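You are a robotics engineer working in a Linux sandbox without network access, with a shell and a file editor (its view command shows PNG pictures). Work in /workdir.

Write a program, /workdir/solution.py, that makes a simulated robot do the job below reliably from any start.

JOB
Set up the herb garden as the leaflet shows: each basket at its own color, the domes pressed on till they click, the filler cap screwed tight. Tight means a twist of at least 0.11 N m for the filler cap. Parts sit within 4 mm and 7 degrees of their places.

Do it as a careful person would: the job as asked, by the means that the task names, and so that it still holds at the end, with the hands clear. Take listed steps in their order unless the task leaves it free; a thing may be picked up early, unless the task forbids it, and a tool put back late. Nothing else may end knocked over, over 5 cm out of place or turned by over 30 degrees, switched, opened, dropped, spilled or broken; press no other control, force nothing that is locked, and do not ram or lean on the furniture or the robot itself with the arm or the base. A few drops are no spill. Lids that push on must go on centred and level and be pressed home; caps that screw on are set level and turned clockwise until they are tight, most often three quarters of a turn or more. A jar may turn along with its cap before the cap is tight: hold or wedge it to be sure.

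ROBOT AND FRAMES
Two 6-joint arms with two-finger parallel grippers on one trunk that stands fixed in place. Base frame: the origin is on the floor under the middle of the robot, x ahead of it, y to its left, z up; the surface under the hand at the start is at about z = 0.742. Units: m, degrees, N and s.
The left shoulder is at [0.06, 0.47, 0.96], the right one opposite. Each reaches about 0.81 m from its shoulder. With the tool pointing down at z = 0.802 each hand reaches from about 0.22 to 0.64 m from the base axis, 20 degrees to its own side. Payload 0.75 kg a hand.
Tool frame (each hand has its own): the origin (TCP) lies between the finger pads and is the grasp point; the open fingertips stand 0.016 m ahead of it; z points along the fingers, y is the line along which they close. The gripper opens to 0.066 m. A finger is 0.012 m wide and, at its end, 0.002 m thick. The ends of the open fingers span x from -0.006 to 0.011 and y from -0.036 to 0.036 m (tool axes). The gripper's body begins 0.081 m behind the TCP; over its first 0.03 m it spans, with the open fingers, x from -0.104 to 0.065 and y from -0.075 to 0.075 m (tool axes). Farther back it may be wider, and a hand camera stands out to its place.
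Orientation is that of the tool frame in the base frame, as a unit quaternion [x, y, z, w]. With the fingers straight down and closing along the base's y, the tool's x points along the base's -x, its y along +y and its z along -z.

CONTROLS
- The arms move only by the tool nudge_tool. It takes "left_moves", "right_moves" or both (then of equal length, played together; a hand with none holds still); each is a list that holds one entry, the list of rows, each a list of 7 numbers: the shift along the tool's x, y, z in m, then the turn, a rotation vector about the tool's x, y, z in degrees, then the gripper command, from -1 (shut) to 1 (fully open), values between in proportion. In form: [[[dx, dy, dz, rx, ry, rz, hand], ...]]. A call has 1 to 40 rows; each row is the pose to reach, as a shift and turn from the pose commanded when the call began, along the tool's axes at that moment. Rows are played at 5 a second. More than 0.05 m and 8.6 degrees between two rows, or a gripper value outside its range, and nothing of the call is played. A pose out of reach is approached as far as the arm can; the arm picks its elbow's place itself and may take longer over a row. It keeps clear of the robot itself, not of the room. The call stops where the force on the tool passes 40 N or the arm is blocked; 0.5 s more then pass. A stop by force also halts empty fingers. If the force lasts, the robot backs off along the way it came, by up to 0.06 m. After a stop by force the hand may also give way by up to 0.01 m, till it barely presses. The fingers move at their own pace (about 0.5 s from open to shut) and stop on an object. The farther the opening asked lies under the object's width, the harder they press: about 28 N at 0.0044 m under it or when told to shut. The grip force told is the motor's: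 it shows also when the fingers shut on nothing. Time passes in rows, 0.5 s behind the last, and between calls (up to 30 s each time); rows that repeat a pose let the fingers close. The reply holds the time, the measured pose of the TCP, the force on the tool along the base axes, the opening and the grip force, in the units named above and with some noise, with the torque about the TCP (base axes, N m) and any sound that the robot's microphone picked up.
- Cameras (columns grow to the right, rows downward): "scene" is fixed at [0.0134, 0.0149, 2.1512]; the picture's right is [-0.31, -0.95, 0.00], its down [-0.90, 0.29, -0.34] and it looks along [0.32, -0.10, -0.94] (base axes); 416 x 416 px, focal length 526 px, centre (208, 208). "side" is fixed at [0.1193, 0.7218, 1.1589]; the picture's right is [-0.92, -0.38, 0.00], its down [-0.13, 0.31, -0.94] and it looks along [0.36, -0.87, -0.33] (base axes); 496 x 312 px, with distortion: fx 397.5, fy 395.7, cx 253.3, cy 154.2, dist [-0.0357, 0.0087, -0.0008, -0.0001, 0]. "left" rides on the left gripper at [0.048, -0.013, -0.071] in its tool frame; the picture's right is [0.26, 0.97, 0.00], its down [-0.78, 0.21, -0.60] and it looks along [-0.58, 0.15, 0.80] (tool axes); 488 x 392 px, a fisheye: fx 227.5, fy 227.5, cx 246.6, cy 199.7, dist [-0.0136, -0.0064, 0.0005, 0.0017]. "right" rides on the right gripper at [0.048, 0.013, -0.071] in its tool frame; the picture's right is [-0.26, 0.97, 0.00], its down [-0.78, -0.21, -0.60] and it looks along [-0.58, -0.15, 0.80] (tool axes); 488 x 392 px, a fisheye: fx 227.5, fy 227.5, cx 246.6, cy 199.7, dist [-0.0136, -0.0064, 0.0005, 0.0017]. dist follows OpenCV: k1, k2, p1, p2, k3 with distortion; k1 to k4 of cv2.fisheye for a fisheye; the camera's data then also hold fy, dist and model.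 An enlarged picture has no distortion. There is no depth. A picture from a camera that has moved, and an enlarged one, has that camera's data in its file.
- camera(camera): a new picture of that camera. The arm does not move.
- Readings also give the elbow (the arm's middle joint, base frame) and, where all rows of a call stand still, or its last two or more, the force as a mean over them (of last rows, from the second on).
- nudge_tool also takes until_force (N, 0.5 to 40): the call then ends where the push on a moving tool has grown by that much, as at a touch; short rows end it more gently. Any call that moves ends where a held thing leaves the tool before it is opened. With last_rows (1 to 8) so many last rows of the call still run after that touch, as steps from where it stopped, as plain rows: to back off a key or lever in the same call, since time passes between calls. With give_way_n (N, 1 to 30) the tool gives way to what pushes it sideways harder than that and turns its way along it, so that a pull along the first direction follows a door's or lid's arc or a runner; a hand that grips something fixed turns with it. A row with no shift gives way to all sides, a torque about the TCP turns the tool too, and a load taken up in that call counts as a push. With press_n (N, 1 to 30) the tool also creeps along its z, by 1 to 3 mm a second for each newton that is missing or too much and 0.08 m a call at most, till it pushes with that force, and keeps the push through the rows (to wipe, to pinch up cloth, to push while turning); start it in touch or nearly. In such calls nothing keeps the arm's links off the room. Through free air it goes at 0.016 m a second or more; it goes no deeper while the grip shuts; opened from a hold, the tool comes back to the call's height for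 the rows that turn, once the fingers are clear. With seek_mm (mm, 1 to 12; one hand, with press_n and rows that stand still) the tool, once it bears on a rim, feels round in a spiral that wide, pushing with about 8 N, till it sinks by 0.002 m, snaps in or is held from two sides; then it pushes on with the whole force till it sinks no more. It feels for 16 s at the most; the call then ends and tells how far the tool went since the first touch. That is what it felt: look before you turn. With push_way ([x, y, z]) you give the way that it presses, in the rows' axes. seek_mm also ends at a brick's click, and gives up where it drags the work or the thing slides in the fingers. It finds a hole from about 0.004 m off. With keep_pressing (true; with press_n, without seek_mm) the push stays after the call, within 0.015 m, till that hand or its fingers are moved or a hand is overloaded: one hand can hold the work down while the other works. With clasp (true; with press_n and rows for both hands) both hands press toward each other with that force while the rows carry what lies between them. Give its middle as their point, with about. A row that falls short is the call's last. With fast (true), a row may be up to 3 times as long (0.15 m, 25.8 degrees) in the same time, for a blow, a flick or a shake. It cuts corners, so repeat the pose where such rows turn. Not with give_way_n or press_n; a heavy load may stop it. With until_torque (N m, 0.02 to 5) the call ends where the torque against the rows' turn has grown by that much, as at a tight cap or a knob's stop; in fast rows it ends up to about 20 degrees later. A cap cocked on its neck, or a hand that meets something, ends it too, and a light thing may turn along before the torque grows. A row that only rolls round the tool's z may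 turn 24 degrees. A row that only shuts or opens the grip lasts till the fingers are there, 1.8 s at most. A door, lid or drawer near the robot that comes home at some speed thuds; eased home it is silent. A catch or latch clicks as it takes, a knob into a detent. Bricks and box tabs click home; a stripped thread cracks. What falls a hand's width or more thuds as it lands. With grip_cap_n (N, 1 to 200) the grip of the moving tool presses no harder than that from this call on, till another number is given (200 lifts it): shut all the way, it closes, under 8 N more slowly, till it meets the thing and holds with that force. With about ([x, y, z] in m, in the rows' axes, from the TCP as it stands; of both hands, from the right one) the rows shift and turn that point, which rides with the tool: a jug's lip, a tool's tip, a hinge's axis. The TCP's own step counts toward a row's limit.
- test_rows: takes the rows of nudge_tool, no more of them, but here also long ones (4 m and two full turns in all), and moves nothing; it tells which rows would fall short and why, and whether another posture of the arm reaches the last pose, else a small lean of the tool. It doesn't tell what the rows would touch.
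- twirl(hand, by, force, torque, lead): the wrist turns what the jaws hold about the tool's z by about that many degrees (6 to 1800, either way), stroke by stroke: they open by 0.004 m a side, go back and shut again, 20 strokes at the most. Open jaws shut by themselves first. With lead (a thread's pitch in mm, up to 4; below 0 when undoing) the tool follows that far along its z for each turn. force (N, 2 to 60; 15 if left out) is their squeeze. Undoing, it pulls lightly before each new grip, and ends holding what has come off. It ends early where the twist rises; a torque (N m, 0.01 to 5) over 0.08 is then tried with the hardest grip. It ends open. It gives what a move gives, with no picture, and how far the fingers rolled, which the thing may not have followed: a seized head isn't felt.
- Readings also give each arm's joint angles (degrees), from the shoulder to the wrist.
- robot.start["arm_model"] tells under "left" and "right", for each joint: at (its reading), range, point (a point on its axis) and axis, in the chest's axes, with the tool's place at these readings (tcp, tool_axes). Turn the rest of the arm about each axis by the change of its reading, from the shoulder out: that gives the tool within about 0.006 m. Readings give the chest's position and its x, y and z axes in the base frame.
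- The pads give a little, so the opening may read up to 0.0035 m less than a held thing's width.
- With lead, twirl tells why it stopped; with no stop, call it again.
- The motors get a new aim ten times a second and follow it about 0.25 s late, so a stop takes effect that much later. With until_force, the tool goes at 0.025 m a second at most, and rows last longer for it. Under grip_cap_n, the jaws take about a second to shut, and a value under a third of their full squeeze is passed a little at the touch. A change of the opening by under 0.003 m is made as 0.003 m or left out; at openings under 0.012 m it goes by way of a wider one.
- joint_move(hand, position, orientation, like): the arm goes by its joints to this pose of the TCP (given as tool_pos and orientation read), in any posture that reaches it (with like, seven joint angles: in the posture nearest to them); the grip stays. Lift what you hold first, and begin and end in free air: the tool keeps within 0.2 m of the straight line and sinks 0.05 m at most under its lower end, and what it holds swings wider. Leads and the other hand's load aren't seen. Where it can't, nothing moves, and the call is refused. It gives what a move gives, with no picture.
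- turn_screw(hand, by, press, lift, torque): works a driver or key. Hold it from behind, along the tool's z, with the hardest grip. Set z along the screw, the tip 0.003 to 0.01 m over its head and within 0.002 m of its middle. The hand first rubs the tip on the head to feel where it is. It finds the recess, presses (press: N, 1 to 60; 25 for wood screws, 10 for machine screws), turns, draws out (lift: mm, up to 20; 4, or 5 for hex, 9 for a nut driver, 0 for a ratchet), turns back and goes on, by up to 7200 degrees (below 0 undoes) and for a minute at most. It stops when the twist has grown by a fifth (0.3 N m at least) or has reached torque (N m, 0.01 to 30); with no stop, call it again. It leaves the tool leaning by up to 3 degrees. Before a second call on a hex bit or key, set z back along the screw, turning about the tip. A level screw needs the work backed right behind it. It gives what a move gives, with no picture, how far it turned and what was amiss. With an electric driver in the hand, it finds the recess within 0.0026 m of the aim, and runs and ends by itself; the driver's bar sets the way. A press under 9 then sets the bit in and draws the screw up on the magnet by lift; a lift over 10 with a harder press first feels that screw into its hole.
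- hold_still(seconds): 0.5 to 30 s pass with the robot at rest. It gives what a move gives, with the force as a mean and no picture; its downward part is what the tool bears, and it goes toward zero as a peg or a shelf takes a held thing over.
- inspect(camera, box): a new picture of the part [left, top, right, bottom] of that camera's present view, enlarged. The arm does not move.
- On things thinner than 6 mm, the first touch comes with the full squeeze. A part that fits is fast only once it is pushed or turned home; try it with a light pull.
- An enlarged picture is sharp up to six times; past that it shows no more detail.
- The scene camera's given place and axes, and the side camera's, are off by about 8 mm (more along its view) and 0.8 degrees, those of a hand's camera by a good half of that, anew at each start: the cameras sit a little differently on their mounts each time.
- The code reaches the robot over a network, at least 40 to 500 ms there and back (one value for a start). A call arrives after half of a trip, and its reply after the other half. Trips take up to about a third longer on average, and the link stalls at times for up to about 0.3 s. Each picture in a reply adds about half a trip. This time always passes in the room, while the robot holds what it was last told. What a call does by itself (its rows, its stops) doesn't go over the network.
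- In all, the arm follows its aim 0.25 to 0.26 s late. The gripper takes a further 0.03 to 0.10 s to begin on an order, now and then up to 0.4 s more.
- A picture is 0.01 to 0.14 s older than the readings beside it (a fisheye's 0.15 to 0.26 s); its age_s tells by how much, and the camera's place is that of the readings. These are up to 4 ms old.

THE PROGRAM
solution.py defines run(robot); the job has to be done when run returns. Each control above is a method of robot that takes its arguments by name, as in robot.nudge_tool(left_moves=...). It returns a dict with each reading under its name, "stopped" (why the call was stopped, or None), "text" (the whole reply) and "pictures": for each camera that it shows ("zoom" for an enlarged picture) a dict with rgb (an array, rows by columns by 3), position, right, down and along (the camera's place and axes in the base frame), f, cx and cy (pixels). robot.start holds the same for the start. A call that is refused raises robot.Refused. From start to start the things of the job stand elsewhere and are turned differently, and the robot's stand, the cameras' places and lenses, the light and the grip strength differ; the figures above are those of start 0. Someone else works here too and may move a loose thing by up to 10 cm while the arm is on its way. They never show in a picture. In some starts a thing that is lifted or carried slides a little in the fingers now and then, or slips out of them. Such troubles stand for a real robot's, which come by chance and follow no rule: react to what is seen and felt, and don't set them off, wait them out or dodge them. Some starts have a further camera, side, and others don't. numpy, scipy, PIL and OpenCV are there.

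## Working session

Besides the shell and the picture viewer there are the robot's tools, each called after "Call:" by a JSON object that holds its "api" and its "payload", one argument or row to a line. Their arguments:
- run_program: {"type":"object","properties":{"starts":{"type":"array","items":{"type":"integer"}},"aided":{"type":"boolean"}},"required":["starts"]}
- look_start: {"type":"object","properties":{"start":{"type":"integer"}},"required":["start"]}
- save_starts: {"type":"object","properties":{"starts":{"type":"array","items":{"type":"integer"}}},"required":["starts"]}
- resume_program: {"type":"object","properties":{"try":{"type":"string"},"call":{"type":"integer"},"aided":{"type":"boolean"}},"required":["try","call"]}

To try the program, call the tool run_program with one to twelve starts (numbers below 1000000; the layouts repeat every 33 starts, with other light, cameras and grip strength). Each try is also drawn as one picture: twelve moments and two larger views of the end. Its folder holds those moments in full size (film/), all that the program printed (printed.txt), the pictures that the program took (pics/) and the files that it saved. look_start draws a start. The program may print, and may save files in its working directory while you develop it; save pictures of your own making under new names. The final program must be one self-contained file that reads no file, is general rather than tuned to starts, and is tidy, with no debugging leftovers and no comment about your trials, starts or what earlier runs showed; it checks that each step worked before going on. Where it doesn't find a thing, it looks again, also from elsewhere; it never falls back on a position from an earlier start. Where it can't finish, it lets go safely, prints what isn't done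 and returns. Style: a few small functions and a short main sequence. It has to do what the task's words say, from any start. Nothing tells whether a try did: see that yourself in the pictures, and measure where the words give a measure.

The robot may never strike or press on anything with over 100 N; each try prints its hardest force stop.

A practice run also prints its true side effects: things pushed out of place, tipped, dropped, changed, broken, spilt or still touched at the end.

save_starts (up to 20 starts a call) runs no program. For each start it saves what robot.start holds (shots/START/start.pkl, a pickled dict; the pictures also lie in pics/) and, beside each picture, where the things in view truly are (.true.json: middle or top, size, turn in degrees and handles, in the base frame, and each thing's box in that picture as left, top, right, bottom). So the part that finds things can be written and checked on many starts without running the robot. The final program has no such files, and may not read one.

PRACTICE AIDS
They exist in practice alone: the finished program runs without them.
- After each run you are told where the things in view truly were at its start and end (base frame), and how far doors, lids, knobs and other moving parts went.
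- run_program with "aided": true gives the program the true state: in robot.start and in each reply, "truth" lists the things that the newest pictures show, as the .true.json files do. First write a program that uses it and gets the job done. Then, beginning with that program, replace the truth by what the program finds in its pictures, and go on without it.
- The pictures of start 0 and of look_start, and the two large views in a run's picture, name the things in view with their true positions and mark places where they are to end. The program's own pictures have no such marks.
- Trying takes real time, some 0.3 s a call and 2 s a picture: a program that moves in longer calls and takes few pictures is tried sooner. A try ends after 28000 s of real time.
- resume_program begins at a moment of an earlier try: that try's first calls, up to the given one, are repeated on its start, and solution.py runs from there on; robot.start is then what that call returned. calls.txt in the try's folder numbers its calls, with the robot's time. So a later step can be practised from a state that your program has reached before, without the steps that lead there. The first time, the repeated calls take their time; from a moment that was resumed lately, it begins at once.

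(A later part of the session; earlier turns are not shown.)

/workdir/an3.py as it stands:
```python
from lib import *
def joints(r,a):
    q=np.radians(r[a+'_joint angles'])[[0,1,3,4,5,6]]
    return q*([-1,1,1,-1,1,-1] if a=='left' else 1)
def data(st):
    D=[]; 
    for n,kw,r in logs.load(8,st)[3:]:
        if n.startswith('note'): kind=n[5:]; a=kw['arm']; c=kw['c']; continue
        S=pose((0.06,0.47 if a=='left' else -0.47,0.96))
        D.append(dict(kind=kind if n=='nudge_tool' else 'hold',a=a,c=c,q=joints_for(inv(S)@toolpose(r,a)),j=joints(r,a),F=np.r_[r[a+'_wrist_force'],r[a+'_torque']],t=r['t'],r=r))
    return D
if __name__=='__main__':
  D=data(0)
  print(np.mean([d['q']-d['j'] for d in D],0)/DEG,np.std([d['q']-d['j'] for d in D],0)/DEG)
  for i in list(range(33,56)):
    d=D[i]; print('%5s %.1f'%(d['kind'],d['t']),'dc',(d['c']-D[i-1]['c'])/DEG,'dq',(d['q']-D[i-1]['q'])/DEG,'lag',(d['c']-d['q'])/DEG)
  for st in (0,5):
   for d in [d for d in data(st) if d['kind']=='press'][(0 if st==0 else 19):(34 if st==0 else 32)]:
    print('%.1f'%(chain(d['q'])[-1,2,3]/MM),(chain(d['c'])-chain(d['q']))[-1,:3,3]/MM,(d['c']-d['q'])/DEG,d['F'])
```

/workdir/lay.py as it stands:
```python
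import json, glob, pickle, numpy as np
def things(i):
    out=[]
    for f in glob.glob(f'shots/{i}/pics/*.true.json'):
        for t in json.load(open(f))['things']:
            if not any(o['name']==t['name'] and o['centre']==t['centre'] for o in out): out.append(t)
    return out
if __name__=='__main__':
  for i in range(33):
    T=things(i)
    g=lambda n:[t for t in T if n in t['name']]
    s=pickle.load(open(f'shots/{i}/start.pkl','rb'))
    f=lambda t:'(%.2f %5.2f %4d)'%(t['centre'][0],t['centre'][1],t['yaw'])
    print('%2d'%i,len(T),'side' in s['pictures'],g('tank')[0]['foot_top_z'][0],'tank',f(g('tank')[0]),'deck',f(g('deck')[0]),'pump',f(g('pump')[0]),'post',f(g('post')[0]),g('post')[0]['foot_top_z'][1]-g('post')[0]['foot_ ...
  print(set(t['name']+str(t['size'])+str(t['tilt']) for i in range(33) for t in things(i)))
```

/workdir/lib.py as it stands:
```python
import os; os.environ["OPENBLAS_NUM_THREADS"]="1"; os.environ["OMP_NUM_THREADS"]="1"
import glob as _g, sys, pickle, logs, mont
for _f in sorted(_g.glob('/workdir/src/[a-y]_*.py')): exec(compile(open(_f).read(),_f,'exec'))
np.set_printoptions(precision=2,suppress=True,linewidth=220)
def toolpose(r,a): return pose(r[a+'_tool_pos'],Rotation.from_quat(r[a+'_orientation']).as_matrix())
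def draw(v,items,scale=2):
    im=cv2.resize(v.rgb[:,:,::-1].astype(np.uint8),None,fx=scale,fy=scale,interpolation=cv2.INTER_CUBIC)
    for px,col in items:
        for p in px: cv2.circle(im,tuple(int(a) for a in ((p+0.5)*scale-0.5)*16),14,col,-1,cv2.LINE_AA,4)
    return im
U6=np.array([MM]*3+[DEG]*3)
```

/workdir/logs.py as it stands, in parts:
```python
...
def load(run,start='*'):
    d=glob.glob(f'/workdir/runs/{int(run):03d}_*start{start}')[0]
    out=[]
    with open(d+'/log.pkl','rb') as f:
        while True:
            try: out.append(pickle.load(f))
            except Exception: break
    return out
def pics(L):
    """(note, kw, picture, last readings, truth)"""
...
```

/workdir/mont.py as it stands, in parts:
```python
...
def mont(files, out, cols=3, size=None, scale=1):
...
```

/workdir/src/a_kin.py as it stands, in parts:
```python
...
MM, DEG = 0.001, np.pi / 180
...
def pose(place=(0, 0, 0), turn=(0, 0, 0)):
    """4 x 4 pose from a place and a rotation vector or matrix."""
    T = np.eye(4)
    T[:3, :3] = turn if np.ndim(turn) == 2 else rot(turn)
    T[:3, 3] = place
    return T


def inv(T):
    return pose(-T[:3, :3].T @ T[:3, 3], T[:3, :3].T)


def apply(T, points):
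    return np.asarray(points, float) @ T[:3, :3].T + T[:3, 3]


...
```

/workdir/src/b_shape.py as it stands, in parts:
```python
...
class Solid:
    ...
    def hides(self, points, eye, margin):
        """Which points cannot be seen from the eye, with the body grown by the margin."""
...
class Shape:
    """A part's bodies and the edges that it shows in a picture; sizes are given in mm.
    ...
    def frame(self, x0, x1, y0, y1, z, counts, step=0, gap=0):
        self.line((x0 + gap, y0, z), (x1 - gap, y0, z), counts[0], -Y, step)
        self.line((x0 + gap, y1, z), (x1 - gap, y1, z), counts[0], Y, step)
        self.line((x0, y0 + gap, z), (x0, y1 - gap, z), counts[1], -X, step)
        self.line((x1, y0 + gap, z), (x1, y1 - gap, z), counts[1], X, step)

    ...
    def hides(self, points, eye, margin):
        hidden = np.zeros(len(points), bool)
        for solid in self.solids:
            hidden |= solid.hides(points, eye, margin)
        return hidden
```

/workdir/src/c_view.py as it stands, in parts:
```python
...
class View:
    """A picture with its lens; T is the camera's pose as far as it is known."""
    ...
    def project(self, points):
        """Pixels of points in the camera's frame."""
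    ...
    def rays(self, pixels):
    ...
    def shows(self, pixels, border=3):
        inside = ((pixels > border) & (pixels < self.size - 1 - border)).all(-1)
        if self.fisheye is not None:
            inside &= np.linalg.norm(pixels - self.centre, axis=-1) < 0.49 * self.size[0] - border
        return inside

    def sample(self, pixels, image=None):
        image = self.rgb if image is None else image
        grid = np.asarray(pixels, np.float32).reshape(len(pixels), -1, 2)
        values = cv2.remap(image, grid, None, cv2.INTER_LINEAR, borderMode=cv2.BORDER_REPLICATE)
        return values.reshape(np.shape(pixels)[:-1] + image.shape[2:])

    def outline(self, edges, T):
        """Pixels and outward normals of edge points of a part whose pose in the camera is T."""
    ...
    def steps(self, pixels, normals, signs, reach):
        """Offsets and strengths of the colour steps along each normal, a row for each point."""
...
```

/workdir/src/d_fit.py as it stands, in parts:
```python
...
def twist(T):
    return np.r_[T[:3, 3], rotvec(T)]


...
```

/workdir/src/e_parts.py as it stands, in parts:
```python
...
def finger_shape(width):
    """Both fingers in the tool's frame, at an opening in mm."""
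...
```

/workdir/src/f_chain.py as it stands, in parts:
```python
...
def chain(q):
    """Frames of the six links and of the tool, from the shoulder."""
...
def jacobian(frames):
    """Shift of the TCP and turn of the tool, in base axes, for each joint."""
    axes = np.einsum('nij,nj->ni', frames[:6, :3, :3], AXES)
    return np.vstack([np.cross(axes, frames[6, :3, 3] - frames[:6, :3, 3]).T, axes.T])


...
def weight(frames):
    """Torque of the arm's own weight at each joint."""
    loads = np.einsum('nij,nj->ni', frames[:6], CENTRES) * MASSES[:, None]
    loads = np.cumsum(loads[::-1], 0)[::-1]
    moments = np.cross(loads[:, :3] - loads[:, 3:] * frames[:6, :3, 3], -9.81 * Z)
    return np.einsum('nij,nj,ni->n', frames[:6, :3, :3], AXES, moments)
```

```bash
cd /workdir && cat > t.py <<'E'
from an3 import *
for st in (0,5):
  D=data(st); B=[i for i,d in enumerate(D) if d['kind']=='big']
  for b in B[:6 if st==0 else 3]:
    S=[d for d in D[b:b+31] if d['kind']!='hold']
    tau=np.array([-jacobian(chain(d['j'])).T@d['F'] for d in S]); lag=np.array([d['c']-d['j'] for d in S])/DEG
    o=[];R=[]
    for j in range(6):
        p=np.polyfit(tau[:,j],lag[:,j],1); R.append(lag[:,j]-np.polyval(p,tau[:,j])); o.append('K%4.0f c%5.2f r%.2f s%.2f'%(57.3/p[0],p[1],R[-1].std(),lag[:,j].std()))
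    print(st,S[0]['a'][0],' | '.join(o),weight(chain(S[0]['j']))[1:3])
    if b==B[1] and st==0:
        R=np.array(R).T
        for k,d in enumerate(S[:18]): print('   ',tau[k],R[k],'err',twist(inv(chain(d['c'])[-1])@chain(d['q'])[-1])/U6,'step',twist(inv(chain(S[k-1]['c'])[-1])@chain(d['c'])[-1])/U6)
E
python3 t.py
```

```text
0 l K 157 c-0.10 r0.15 s0.17 | K 105 c-0.72 r0.19 s0.40 | K 272 c-0.24 r0.18 s0.24 | K 239 c 0.03 r0.12 s0.13 | K 394 c-0.13 r0.18 s0.19 | K  37 c-0.08 r0.22 s0.23 [4.51 3.26]
0 l K3779 c 0.03 r0.18 s0.18 | K 282 c-1.33 r0.51 s0.54 | K6031 c-0.20 r0.27 s0.27 | K-737 c 0.01 r0.15 s0.15 | K 669 c-0.17 r0.21 s0.24 | K  17 c-0.01 r0.18 s0.20 [8.3  3.63]
    [ 0.28 -0.84 -2.62  0.1  -2.06  0.02] [-0.23  1.02 -0.56  0.1   0.31  0.05] err [ 3.86  1.33  8.2   0.    1.34 -0.38] step [ 5.98 -6.02 10.44 -0.55  2.02 -0.79]
    [ 0.03 -0.48 -2.3   0.05 -1.86 -0.03] [-0.2   0.63 -0.07 -0.01  0.05  0.03] err [ 3.05  1.64  8.79 -0.02  1.39 -0.14] step [-2.82 -4.62 -5.03  0.04 -0.67  0.38]
    [ 0.17  0.69  0.54  0.12  0.16 -0.05] [-0.02  0.5   0.16 -0.    0.1   0.04] err [ 1.27 -0.06  6.15  0.01  0.78  0.18] step [ 1.51  2.78  3.45 -0.33  0.48 -0.21]
    [-0.34  1.26  1.05 -0.19  0.34 -0.02] [ 0.02  0.29  0.31 -0.03  0.07 -0.49] err [ 0.54 -0.37  5.84 -0.09  0.63  0.49] step [ 0.88  0.06  0.41  0.09  0.15 -0.67]
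    [0.05 0.33 2.9  0.05 2.54 0.04] [-0.48 -0.98  0.04  0.25  0.29 -0.19] err [ 1.39  2.23 21.05  0.1   2.03 -0.34] step [ 4.25  0.08 -9.66 -1.24 -0.29  1.  ]
    [ 0.42 -0.09 -1.21  0.08 -1.06 -0.03] [-0.23  0.44  0.37 -0.34 -0.01  0.07] err [ 1.19  3.11  7.61 -0.28  0.98 -0.23] step [ 1.1  -4.89 19.44  0.77  1.76  0.25]
    [-0.11  0.75  1.83 -0.02  1.25 -0.01] [ 0.11 -0.11  0.13  0.07 -0.25  0.02] err [ 2.85 -1.35 11.66 -0.09  1.61  0.1 ] step [-2.86  3.74 -1.55 -0.14 -1.14 -0.23]
    [ 0.03  0.33  0.58 -0.08  0.27 -0.01] [ 0.04  0.16 -0.1  -0.09  0.17 -0.08] err [ 2.65 -0.22 11.84 -0.06  1.43  0.09] step [-0.7  -1.26  0.01  0.15 -0.01  0.37]
    [ 0.33 -0.84 -2.56  0.07 -2.06 -0.01] [-0.14  0.8  -0.01 -0.09 -0.04  0.34] err [ 3.78  1.46  8.08 -0.14  1.39 -0.37] step [-7.32 -9.44 -2.38  0.29 -1.75  2.66]
    [ 0.52 -1.19 -2.04  0.13 -1.23 -0.03] [-0.08  0.41  0.32  0.13 -0.16 -0.21] err [2.5  0.11 9.71 0.16 1.41 0.2 ] step [ 2.67 -0.63 -1.66  0.36  0.45 -0.94]
    [ 0.21 -1.09 -1.53  0.03 -0.79 -0.06] [-0.11 -0.18  0.32 -0.12 -0.22 -0.05] err [ 2.96  1.8  15.49 -0.28  2.03  0.14] step [ 0.26 -8.15 -7.83  0.38 -0.47  0.05]
    [ 0.   -0.83 -0.4  -0.14  0.14 -0.04] [ 0.15 -0.39  0.6  -0.2  -0.43  0.11] err [ 2.6  -1.17 15.49 -0.33  2.09  0.28] step [-0.26  8.43 -0.71  0.15 -0.01 -1.64]
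    [ 0.63  0.47  2.85  0.2   2.41 -0.02] [ 0.05 -0.72 -0.17  0.13  0.07 -0.02] err [ 3.22 -1.24 19.82 -0.11  2.17  0.1 ] step [ 1.13  0.28 -1.19 -0.31  0.06 -0.64]
    [ 0.04 -1.14 -0.88  0.07 -0.17 -0.01] [ 0.21 -0.24  0.07 -0.01 -0.09  0.05] err [ 3.9  -1.53 17.33 -0.15  2.17  0.19] step [-0.9   4.85  0.88 -0.18  0.07 -0.34]
    [-0.14 -1.31 -0.39  0.03  0.36 -0.  ] [ 0.15 -0.04 -0.17  0.26 -0.13 -0.07] err [ 4.26 -2.16 17.09  0.12  2.17  0.27] step [-0.71  3.09  0.32 -0.28  0.01 -0.19]
    [ 0.13 -1.08 -0.33 -0.02  0.35 -0.01] [-0.02 -0.2   0.05  0.14  0.   -0.01] err [ 3.2  -0.49 17.58  0.01  2.02  0.03] step [ 1.44  3.47  0.64  0.18  0.36 -0.12]
    [-0.4  -0.96  0.37 -0.2   0.93  0.03] [ 0.05 -0.2  -0.08  0.12  0.14 -0.14] err [ 2.77 -0.81 17.84  0.02  1.94  0.05] step [ 0.09  1.5  -0.45 -0.    0.09 -0.06]
    [ 0.36 -1.31 -2.08  0.02 -1.32 -0.04] [-0.12  0.68 -0.55 -0.31  0.24 -0.05] err [ 4.51  2.65 12.46 -0.52  1.71  0.06] step [ -6.84 -12.25  -2.97   1.15  -1.09  -0.5 ]
0 l K1505 c 0.03 r0.13 s0.14 | K 120 c-1.13 r0.40 s0.57 | K 291 c-0.46 r0.37 s0.42 | K 115 c-0.01 r0.17 s0.18 | K 930 c-0.12 r0.18 s0.18 | K  29 c 0.14 r0.20 s0.22 [8.4  3.78]
0 l K1773 c 0.03 r0.13 s0.14 | K 118 c-1.13 r0.41 s0.58 | K 291 c-0.46 r0.38 s0.43 | K 121 c-0.02 r0.18 s0.18 | K 929 c-0.12 r0.18 s0.19 | K  32 c 0.13 r0.20 s0.22 [8.4  3.78]
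0 r K 227 c-0.06 r0.18 s0.19 | K 162 c-0.81 r0.47 s0.52 | K 280 c-0.28 r0.24 s0.38 | K  67 c 0.07 r0.14 s0.18 | K 468 c-0.01 r0.19 s0.22 | K  65 c-0.04 r0.18 s0.18 [4.52 3.26]
0 r K-447 c 0.00 r0.16 s0.16 | K-920 c-1.44 r0.67 s0.67 | K 540 c-0.28 r0.50 s0.57 | K 116 c 0.01 r0.17 s0.18 | K3904 c-0.00 r0.32 s0.32 | K 250 c 0.06 r0.18 s0.18 [8.29 3.63]
5 l K 137 c-0.02 r0.16 s0.18 | K 151 c-0.78 r0.21 s0.33 | K 263 c-0.28 r0.20 s0.29 | K 726 c-0.06 r0.16 s0.17 | K 313 c-0.08 r0.22 s0.24 | K -62 c-0.00 r0.21 s0.21 [4.53 3.25]
5 l K 265 c-0.00 r0.13 s0.14 | K-16612 c-1.32 r0.61 s0.61 | K2127 c-0.45 r0.22 s0.22 | K 192 c-0.04 r0.11 s0.12 | K 634 c-0.02 r0.24 s0.27 | K  17 c-0.02 r0.18 s0.19 [8.3  3.63]
5 l K8558 c-0.03 r0.13 s0.13 | K 123 c-1.16 r0.45 s0.62 | K 384 c-0.44 r0.19 s0.27 | K 607 c 0.03 r0.21 s0.21 | K21037 c-0.07 r0.23 s0.23 | K  30 c 0.02 r0.27 s0.28 [8.44 3.78]
```

```bash
cd /workdir && python3 - <<'E'
s=open('t.py').read()
s=s.replace("-jacobian(chain(d['j'])).T@d['F']","-jacobian(chain(d['j'])[[0,1,2,3,4,5,5]]).T@d['F']").replace("S[:18]","S[:14]").replace(",'err',twist(inv(chain(d['c'])[-1])@chain(d['q'])[-1])/U6","")
open('t.py','w').write(s)
E
python3 t.py
```

```text
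0 l K 161 c-0.10 r0.15 s0.17 | K 107 c-0.64 r0.16 s0.40 | K 170 c-0.19 r0.15 s0.24 | K  62 c 0.03 r0.11 s0.13 | K 130 c-0.11 r0.17 s0.19 | K  37 c-0.08 r0.22 s0.23 [4.51 3.26]
0 l K2286 c 0.03 r0.18 s0.18 | K 135 c-1.18 r0.22 s0.54 | K 601 c-0.18 r0.27 s0.27 | K  58 c 0.02 r0.14 s0.15 | K -99 c-0.14 r0.23 s0.24 | K  17 c-0.01 r0.18 s0.20 [8.3  3.63]
    [ 0.27  1.19 -0.59 -0.01 -0.03  0.02] [-0.23  0.2  -0.54  0.09  0.08  0.05] step [ 5.98 -6.02 10.44 -0.55  2.02 -0.79]
    [ 0.03  1.57 -0.25  0.05  0.19 -0.03] [-0.2  -0.28 -0.09 -0.07 -0.03  0.03] step [-2.82 -4.62 -5.03  0.04 -0.67  0.38]
    [ 0.17  0.53  0.39  0.07  0.01 -0.05] [-0.02  0.27  0.11 -0.1   0.09  0.04] step [ 1.51  2.78  3.45 -0.33  0.48 -0.21]
    [-0.34  0.93  0.71 -0.06  0.   -0.02] [ 0.03  0.01  0.23  0.03  0.07 -0.49] step [ 0.88  0.06  0.41  0.09  0.15 -0.67]
    [-0.01 -2.29  0.29  0.05 -0.07  0.04] [-0.48 -0.08  0.02  0.19  0.44 -0.19] step [ 4.25  0.08 -9.66 -1.24 -0.29  1.  ]
    [ 0.45  1.05 -0.08 -0.07  0.07 -0.03] [-0.24 -0.17  0.35 -0.29 -0.09  0.07] step [ 1.1  -4.89 19.44  0.77  1.76  0.25]
    [-0.13 -0.64  0.44  0.04 -0.14 -0.01] [ 0.11  0.17  0.09  0.02 -0.25  0.02] step [-2.86  3.74 -1.55 -0.14 -1.14 -0.23]
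    [ 0.03 -0.12  0.13 -0.08 -0.18 -0.01] [ 0.04  0.14 -0.12 -0.01  0.06 -0.08] step [-0.7  -1.26  0.01  0.15 -0.01  0.37]
    [ 0.35  1.13 -0.59 -0.06 -0.1  -0.01] [-0.15  0.01  0.01 -0.05 -0.31  0.34] step [-7.32 -9.44 -2.38  0.29 -1.75  2.66]
    [ 0.52  0.21 -0.64 -0.05  0.16 -0.03] [-0.08 -0.06  0.35  0.16 -0.2  -0.21] step [ 2.67 -0.63 -1.66  0.36  0.45 -0.94]
    [ 0.2  -0.12 -0.56 -0.02  0.18 -0.06] [-0.11 -0.49  0.34 -0.11 -0.21 -0.05] step [ 0.26 -8.15 -7.83  0.38 -0.47  0.05]
    [ 0.   -0.82 -0.39 -0.12  0.15 -0.04] [ 0.15 -0.36  0.62 -0.08 -0.37  0.11] step [-0.26  8.43 -0.71  0.15 -0.01 -1.64]
    [ 0.64 -2.04  0.34 -0.03 -0.1  -0.02] [ 0.04  0.1  -0.2   0.13  0.18 -0.02] step [ 1.13  0.28 -1.19 -0.31  0.06 -0.64]
    [ 0.04 -0.85 -0.59  0.06  0.12 -0.01] [ 0.22 -0.25  0.1  -0.09 -0.07  0.05] step [-0.9   4.85  0.88 -0.18  0.07 -0.34]
0 l K 766 c 0.03 r0.13 s0.14 | K 119 c-1.06 r0.25 s0.57 | K 115 c-0.41 r0.36 s0.42 | K  76 c-0.01 r0.18 s0.18 | K-2287 c-0.11 r0.18 s0.18 | K  29 c 0.14 r0.20 s0.22 [8.4  3.78]
0 l K1010 c 0.03 r0.13 s0.14 | K 117 c-1.07 r0.25 s0.58 | K 116 c-0.41 r0.37 s0.43 | K  88 c-0.01 r0.18 s0.18 | K-2138 c-0.11 r0.19 s0.19 | K  32 c 0.13 r0.20 s0.22 [8.4  3.78]
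0 r K 210 c-0.06 r0.18 s0.19 | K 103 c-0.69 r0.19 s0.52 | K 126 c-0.29 r0.19 s0.38 | K  30 c 0.05 r0.11 s0.18 | K  76 c 0.04 r0.18 s0.22 | K  65 c-0.04 r0.18 s0.18 [4.52 3.26]
0 r K-440 c 0.00 r0.16 s0.16 | K 128 c-1.25 r0.30 s0.67 | K 122 c-0.20 r0.47 s0.57 | K  34 c-0.02 r0.13 s0.18 | K 549 c-0.01 r0.32 s0.32 | K 250 c 0.06 r0.18 s0.18 [8.29 3.63]
5 l K 137 c-0.02 r0.16 s0.18 | K 141 c-0.68 r0.12 s0.33 | K 133 c-0.24 r0.12 s0.29 | K  36 c-0.05 r0.15 s0.17 | K  69 c-0.04 r0.19 s0.24 | K -62 c-0.00 r0.21 s0.21 [4.53 3.25]
5 l K 255 c-0.00 r0.13 s0.14 | K 120 c-1.05 r0.20 s0.61 | K 458 c-0.43 r0.21 s0.22 | K  63 c-0.03 r0.10 s0.12 | K  94 c-0.02 r0.25 s0.27 | K  17 c-0.02 r0.18 s0.19 [8.3  3.63]
5 l K2555 c-0.03 r0.13 s0.13 | K 119 c-1.03 r0.15 s0.62 | K 147 c-0.40 r0.18 s0.27 | K-398 c 0.03 r0.21 s0.21 | K 109 c-0.05 r0.22 s0.23 | K  30 c 0.02 r0.27 s0.28 [8.44 3.78]
```

```bash
cd /workdir && cat > t.py <<'E'
from an3 import *
RR={}
for st in (0,5):
  D=[d for d in data(st) if d['kind']=='small']; RR[st]=[]
  for b in range(6):
    S=D[24*b:24*b+24]
    tau=np.array([-jacobian(chain(d['j'])[[0,1,2,3,4,5,5]]).T@d['F'] for d in S]); lag=np.array([d['c']-d['q'] for d in S])
    R=lag-tau/[150,125,125,50,50,30]; R-=R.mean(0); F=chain(S[0]['j']); J=jacobian(F); T=F[-1,:3,:3]; E=R@J.T; E=np.hstack([E[:,:3]@T,E[:,3:]@T])/U6
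    RR[st].append(R/DEG); dc=np.diff([d['c'] for d in S],axis=0)
    print(st,b,'sd',E.std(0),R.std(0)/DEG,'auto',np.array([np.corrcoef(R[1:,j],R[:-1,j])[0,1] for j in range(6)]),'step',np.array([np.corrcoef(R[1:,j],np.tanh(dc[:,j]/.3/DEG))[0,1] for j in range(6)]))
a,b=np.vstack(RR[0]),np.vstack(RR[5]); print([np.corrcoef(a[:,j],b[:,j])[0,1].round(2) for j in range(6)])
D0=[d for d in data(0) if d['kind']=='small'][24:]; D5=[d for d in data(5) if d['kind']=='small'][24:]
for j in (0,5,3):
  for nm,D,k in (('c',D0,'c'),('0',D0,'j'),('5',D5,'j')): print(j,nm,np.array([d[k][j]-D0[0]['c'][j] for d in D[:24]])/DEG)
E
python3 t.py
```

```text
0 0 sd [0.82 0.86 1.14 0.11 0.29 0.24] [0.15 0.17 0.17 0.13 0.22 0.22] auto [ 0.29  0.16  0.1   0.12 -0.07  0.37] step [ 0.81  0.47 -0.03  0.44  0.03  0.49]
0 1 sd [0.63 1.95 1.58 0.15 0.27 0.27] [0.2  0.22 0.3  0.15 0.29 0.18] auto [ 0.06  0.16  0.19 -0.12  0.11  0.3 ] step [ 0.73  0.21 -0.14  0.31  0.02  0.51]
0 2 sd [1.5  1.47 1.35 0.2  0.15 0.24] [0.15 0.25 0.37 0.2  0.24 0.2 ] auto [0.03 0.54 0.59 0.12 0.15 0.13] step [ 0.56  0.34  0.37  0.34 -0.24  0.41]
0 3 sd [0.77 0.89 1.31 0.11 0.23 0.24] [0.18 0.21 0.18 0.13 0.2  0.2 ] auto [0.29 0.38 0.24 0.37 0.12 0.2 ] step [0.73 0.25 0.18 0.53 0.1  0.52]
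0 4 sd [1.11 1.85 1.55 0.16 0.3  0.3 ] [0.2  0.3  0.49 0.15 0.37 0.19] auto [0.01 0.41 0.55 0.08 0.18 0.34] step [0.46 0.23 0.14 0.62 0.14 0.45]
0 5 sd [1.91 1.72 1.83 0.28 0.22 0.25] [0.13 0.24 0.33 0.29 0.24 0.27] auto [0.19 0.09 0.54 0.06 0.39 0.17] step [ 0.49  0.56  0.3   0.39 -0.07  0.39]
5 0 sd [0.49 0.86 0.56 0.13 0.21 0.21] [0.16 0.12 0.15 0.15 0.21 0.25] auto [ 0.18 -0.03  0.47  0.1   0.12  0.36] step [ 0.8   0.13  0.24  0.54 -0.02  0.69]
5 1 sd [0.61 1.3  1.63 0.11 0.27 0.2 ] [0.14 0.21 0.3  0.1  0.28 0.19] auto [ 0.25  0.02  0.04 -0.13  0.05  0.19] step [ 0.56  0.14 -0.08  0.59  0.39  0.78]
5 2 sd [1.28 1.52 1.38 0.25 0.17 0.19] [0.17 0.15 0.19 0.22 0.26 0.26] auto [ 0.16  0.2   0.02 -0.02 -0.22 -0.04] step [ 0.35  0.28 -0.03  0.19  0.1   0.34]
5 3 sd [0.45 0.73 0.78 0.13 0.18 0.24] [0.17 0.12 0.16 0.15 0.19 0.23] auto [ 0.17 -0.28 -0.1   0.15 -0.22  0.02] step [ 0.79  0.28 -0.06  0.56  0.08  0.66]
5 4 sd [0.54 1.22 1.9  0.14 0.3  0.25] [0.14 0.24 0.25 0.13 0.23 0.19] auto [-0.47  0.03  0.25  0.03  0.26  0.07] step [0.15 0.32 0.13 0.64 0.14 0.87]
5 5 sd [1.72 1.11 1.08 0.18 0.19 0.21] [0.15 0.12 0.21 0.28 0.22 0.23] auto [ 0.17  0.19  0.25 -0.   -0.02  0.16] step [0.54 0.35 0.14 0.62 0.14 0.49]
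[np.float64(0.54), np.float64(0.08), np.float64(-0.06), np.float64(0.3), np.float64(0.05), np.float64(0.36)]
0 c [ 0.    0.18  0.21 -0.28 -0.43 -0.09 -0.17 -1.04 -0.97 -1.71 -0.76 -0.85 -0.39 -0.16  0.28  0.44 -0.41 -0.16  0.5   0.62  0.77  1.46  0.86  1.32]
0 0 [ 0.16  0.16  0.16  0.16 -0.24 -0.24 -0.24 -0.94 -0.94 -1.64 -0.94 -0.94 -0.64 -0.34  0.26  0.36 -0.34 -0.34  0.46  0.46  0.56  1.16  0.96  0.96]
0 5 [ 0.16  0.16  0.16 -0.04 -0.34 -0.24 -0.24 -0.84 -0.84 -1.54 -0.94 -0.94 -0.44 -0.34  0.16  0.36 -0.24 -0.24  0.36  0.46  0.56  1.26  1.06  1.26]
5 c [ 0.   -0.06 -0.68 -0.29 -0.14 -0.05  0.27  2.08  1.26  0.62 -0.05 -0.81 -0.71 -0.7  -0.36 -0.26 -1.51 -1.4  -1.22 -0.76  0.5   2.16  1.68  1.78]
5 0 [ 0.09  0.09 -0.11 -0.21 -0.11 -0.01  0.39  1.79  1.59  0.89 -0.01 -0.71 -0.71 -0.61 -0.31 -0.21 -1.31 -1.31 -1.11 -0.91  0.29  1.69  1.69  1.79]
5 5 [ 0.09  0.09 -0.41 -0.41 -0.21 -0.01 -0.01  1.89  1.49  0.89 -0.11 -0.51 -0.51 -0.51 -0.41 -0.21 -1.11 -1.41 -1.41 -0.81  0.29  1.79  1.89  1.79]
3 c [ 0.    0.3   0.2   1.45  0.56  0.78  0.63  0.42  0.03 -0.31 -0.48 -0.18 -0.01  0.27  0.05  0.05 -1.   -0.79 -0.43 -0.22 -0.38 -1.05 -1.22 -0.47]
3 0 [ 0.   0.3  0.2  1.2  0.9  0.7  0.7  0.5 -0.1 -0.2 -0.3 -0.3  0.   0.  -0.1 -0.1 -0.7 -0.7 -0.7 -0.2 -0.4 -0.9 -1.2 -0.5]
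3 5 [ 0.1  0.3  0.3  1.4  0.8  0.7  0.7  0.5  0.2 -0.2 -0.2 -0.2 -0.2  0.2  0.1  0.1 -0.9 -0.9 -0.5 -0.3 -0.2 -1.  -1.2 -0.6]
```

```bash
cd /workdir
cat > t.py <<'E'
from lib import *
import lay, collections
S={k:globals()[k+'_shape']() for k in 'tank deck basket sponge dome pump cap post lamp'.split()}
G,OB,CP=pickle.load(open('geo1.pkl','rb')); O=pickle.load(open('armfit.pkl','rb')); print(list(CP)[:3] if isinstance(CP,dict) else len(CP))
A=collections.defaultdict(list)
def sil(v,k,T):
    m=np.zeros(v.rgb.shape[:2],np.uint8)
    for s in S[k].solids: cv2.fillConvexPoly(m,cv2.convexHull((v.project(apply(inv(v.T)@T,s.corners))*16).astype(np.int32)),1,shift=4)
    return m
for st in (0,5,8,2):
    tr=lay.things(st); P=logs.pics(logs.load(6,st)); V=[]
    for n,kw,p,r,t in P:
        if n=='part' and kw['cam']=='scene': v=View(p); C=CP[st,'scene']; v.T=C@inv(View(P[0][2]).T)@v.T if np.shape(C)==(4,4) else v.T; V.append(('scene',v,None))
    for a in ('left','right'):
        for d,p in zip([d for d in O if d['st']==st and d['a']==a],[p for n,kw,p,r,t in P if n=='view' and kw['arm']==a]): v=View(p); v.T=d['cam']; V.append((a,v,d['M']))
    for cam,v,M in V:
        H,W=v.rgb.shape[:2]; px=np.dstack(np.meshgrid(np.arange(W),np.arange(H))); ray=v.rays(px); ok=v.shows(px)
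        if M is not None:
            if (st,cam) not in G: G[st,cam]=~finger_shape(65.9).hides(apply(M,ray.reshape(-1,3)*.3),M[:3,3],2*MM).reshape(H,W)
            ok&=G[st,cam]
        d=ray@v.T[:3,:3].T; g=v.T[:3,3]+d*((.74-v.T[2,3])/np.minimum(d[...,2:],-1e-3)); ms=[sil(v,k,T@pose((0,0,0.008),X*np.pi/2) if k=='post' else T) for k,T in OB[st]]; tot=sum(ms)
        tm=ok&(tot==0)&(abs(g[...,0]-.43)<.2)&(abs(g[...,1])<.45)
        if tm.sum()<3000: continue
        c=np.log(cv2.GaussianBlur(v.rgb,(0,0),1)+8); c-=np.median(c[tm],0); f=np.dstack([c[...,0]-c[...,1],c[...,2]-c[...,1],c[...,1]])
        A['table',st,cam].append(f[tm][::20])
        for (k,T),m in zip(OB[st],ms):
            if k=='basket': k=min(tr,key=lambda t:np.linalg.norm(t['centre']-T[:3,3]))['name'].split()[0]
            m=(cv2.erode(m,np.ones((5,5)))>0)&ok&(tot==1)
            if m.any(): A[k,st,cam].append(f[m][::3])
for k in sorted({k[0] for k in A}):
    Q=np.array([np.percentile(np.vstack(v),[10,50,90],axis=0) for kk,v in A.items() if kk[0]==k])
    print('%7s'%k,'med',Q[:,1].mean(0),'min/max med',Q[:,1].min(0),Q[:,1].max(0),'p10',Q[:,0].mean(0),'p90',Q[:,2].mean(0))
E
time python3 t.py
```

```text
[(0, 'scene'), (0, 'side'), (5, 'scene')]
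   blue med [-1.2   0.56 -0.71] min/max med [-1.28  0.51 -0.85] [-1.03  0.63 -0.47] p10 [-1.62  0.47 -1.44] p90 [-0.8   0.71 -0.35]
    cap med [-1.05  0.34 -0.15] min/max med [-1.29  0.22 -0.36] [-0.33  0.36 -0.06] p10 [-1.52  0.29 -0.63] p90 [-0.6   0.36  0.06]
   deck med [-0.06  0.17 -0.88] min/max med [-0.16  0.13 -1.1 ] [ 0.    0.21 -0.72] p10 [-0.2  -0.05 -1.3 ] p90 [ 0.    0.21 -0.51]
   dome med [-0.03  0.07  0.17] min/max med [-0.05  0.06 -0.  ] [-0.01  0.08  0.37] p10 [-0.05  0.04  0.02] p90 [-0.01  0.08  0.3 ]
  green med [-1.38 -0.73 -0.57] min/max med [-1.48 -0.81 -0.84] [-1.25 -0.66 -0.32] p10 [-1.83 -0.94 -1.25] p90 [-0.97 -0.55 -0.14]
   lamp med [0.09 0.09 0.29] min/max med [0.07 0.08 0.21] [0.11 0.1  0.42] p10 [ 0.07  0.06 -0.1 ] p90 [0.11 0.1  0.42]
 orange med [ 0.74 -1.2  -0.61] min/max med [ 0.68 -1.33 -0.75] [ 0.8  -1.04 -0.41] p10 [ 0.64 -1.75 -1.64] p90 [ 1.   -0.69 -0.17]
   post med [ 0.01  0.07 -0.22] min/max med [-0.04  0.02 -0.37] [0.09 0.15 0.16] p10 [-0.07 -0.02 -0.49] p90 [ 0.08  0.12 -0.01]
   pump med [-0.07  0.13 -1.16] min/max med [-0.2   0.07 -1.63] [ 0.07  0.25 -0.08] p10 [-0.26 -0.07 -1.72] p90 [ 0.01  0.18 -0.55]
 purple med [ 0.87  1.17 -1.61] min/max med [ 0.75  1.   -1.97] [ 1.    1.3  -1.16] p10 [ 0.59  0.83 -2.74] p90 [ 1.45  1.84 -0.74]
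 sponge med [ 0.41 -0.33 -1.21] min/max med [ 0.36 -0.53 -1.51] [ 0.46 -0.18 -0.98] p10 [ 0.33 -0.68 -1.73] p90 [ 0.5  -0.15 -0.84]
  table med [-0. -0.  0.] min/max med [-0.01 -0.   -0.  ] [-0.  0.  0.] p10 [-0.04 -0.03 -0.38] p90 [0.03 0.02 0.2 ]
   tank med [0.09 0.08 0.12] min/max med [0.07 0.07 0.02] [0.12 0.1  0.26] p10 [ 0.06  0.05 -0.28] p90 [0.11 0.1  0.41]
 yellow med [ 0.28 -1.52 -0.14] min/max med [ 0.24 -1.61 -0.41] [ 0.31 -1.25  0.08] p10 [ 0.24 -2.15 -1.04] p90 [ 0.35 -1.01  0.24]
real	0m9.051s
user	0m8.501s
sys	0m0.492s
```

```bash
cd /workdir && cat > t.py <<'E'
from lib import *
import lay
G,OB,CP=pickle.load(open('geo1.pkl','rb')); O=pickle.load(open('armfit.pkl','rb')); ims=[]
for st in (0,5,8,2):
    P=logs.pics(logs.load(6,st)); v=View(P[0][2]); v.T=CP[st,'scene']; tk=[T for k,T in OB[st] if k=='tank'][0]
    c=np.log(cv2.GaussianBlur(v.rgb,(0,0),.7)+8); x,y=np.meshgrid(np.arange(.3,.6,.01),np.arange(-.4,.4,.01)); c-=np.median(v.sample(v.project(apply(inv(v.T),np.dstack([x,y,0*x+.74]))),c).reshape(-1,3),0)
    m=((abs(c[...,0]-c[...,1]-.1)<.06)&(abs(c[...,2]-c[...,1]-.06)<.08)&(c[...,1]>-.25)).astype(np.uint8); m=cv2.morphologyEx(ndimage.binary_fill_holes(cv2.morphologyEx(m,cv2.MORPH_CLOSE,np.ones((3,3)))).astype(np.uint8),cv2.MORPH_OPEN,np.ones((7,7)))
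    cs=max(cv2.findContours(m,0,1)[0],key=cv2.contourArea); q=cv2.approxPolyN(cv2.convexHull(cs),4).reshape(4,2); r=v.rays(q)@v.T[:3,:3].T; g=v.T[:3,3]+r*((tk[2,3]-v.T[2,3])/r[:,2:]); o=np.argsort(g[:,0]); b=g[o[:2]]; b=b[np.argsort(-b[:,1])]
    x=np.r_[b.mean(0),np.arctan2(*(b[1]-b[0])[1::-1]),30*DEG,np.linalg.norm(b[0]-b[1]),.3]
    def E(x):
        s=Shape(); s.frame(-x[5]*500,x[5]*500,0,x[6]*1e3,0,(20,20)); return s.edges,pose(x[:3],Z*x[3])@pose(turn=X*(np.pi/2-x[4]))
    V=[v]
    for a in ('left','right'):
        for d,p in zip([d for d in O if d['st']==st and d['a']==a],[p for n,kw,p,r,t in P if n=='view' and kw['arm']==a]): w=View(p); w.T=d['cam']; V.append(w)
    for reach in (12,8,6,4,3,2,1.5,1,1):
        Js=[];rs=[]
        for w in V:
            e,T=E(x); px,nr=w.outline(e,inv(w.T)@T); off,s=w.steps(px,nr,e[:,9],2*reach); j=(np.minimum(s,.1)*np.exp(-.5*(off/reach)**2)).argmax(1); ar=np.arange(len(j)); r=off[ar,j]; wt=(s[ar,j]>.02)/(1+(2*r/reach)**2)*w.shows(px)*(3 if w is v else 1)
            J=np.column_stack([((w.project(apply(inv(w.T)@E(x+d)[1],E(x+d)[0][:,:3]))-px)*nr).sum(1)/1e-5 for d in np.eye(7)*1e-5]); Js.append(J*wt[:,None]); rs.append(r*wt)
        x+=np.linalg.lstsq(np.vstack(Js),np.concatenate(rs),rcond=None)[0]
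    print(st,(x[:3]-[0,0,tk[2,3]])/MM,x[3:5]/DEG,x[5:]/MM,apply(inv(tk),x[:3])/MM)
    if st in(0,8):
        ims+=[draw(w,[(w.outline(e,inv(w.T)@T)[0],(0,0,255))],1) for w in (V[0],V[30])]+[[p for n,kw,p,r,t in P if n=='part' and kw['name']=='leaflet'][-1]['rgb'][:,:,::-1].copy()]
mont.mont(ims,'v/a.png',3)
E
time python3 t.py
```

```text
0 [ 663.74 -110.54    4.62] [-90.76  30.05] [420.76 302.27] [-66.98 171.1    4.62]
5 [657.72  23.4    4.36] [-99.16  30.14] [421.69 304.03] [-53.76 186.83   4.36]
8 [ 684.97 -137.23    3.94] [-94.87  30.47] [410.77 299.38] [-111.22 -158.39    3.94]
2 [649.45  59.17   4.55] [-78.24  29.44] [420.1  300.66] [-65.04 210.82   4.55]
real	0m5.304s
user	0m5.057s
sys	0m0.201s
```

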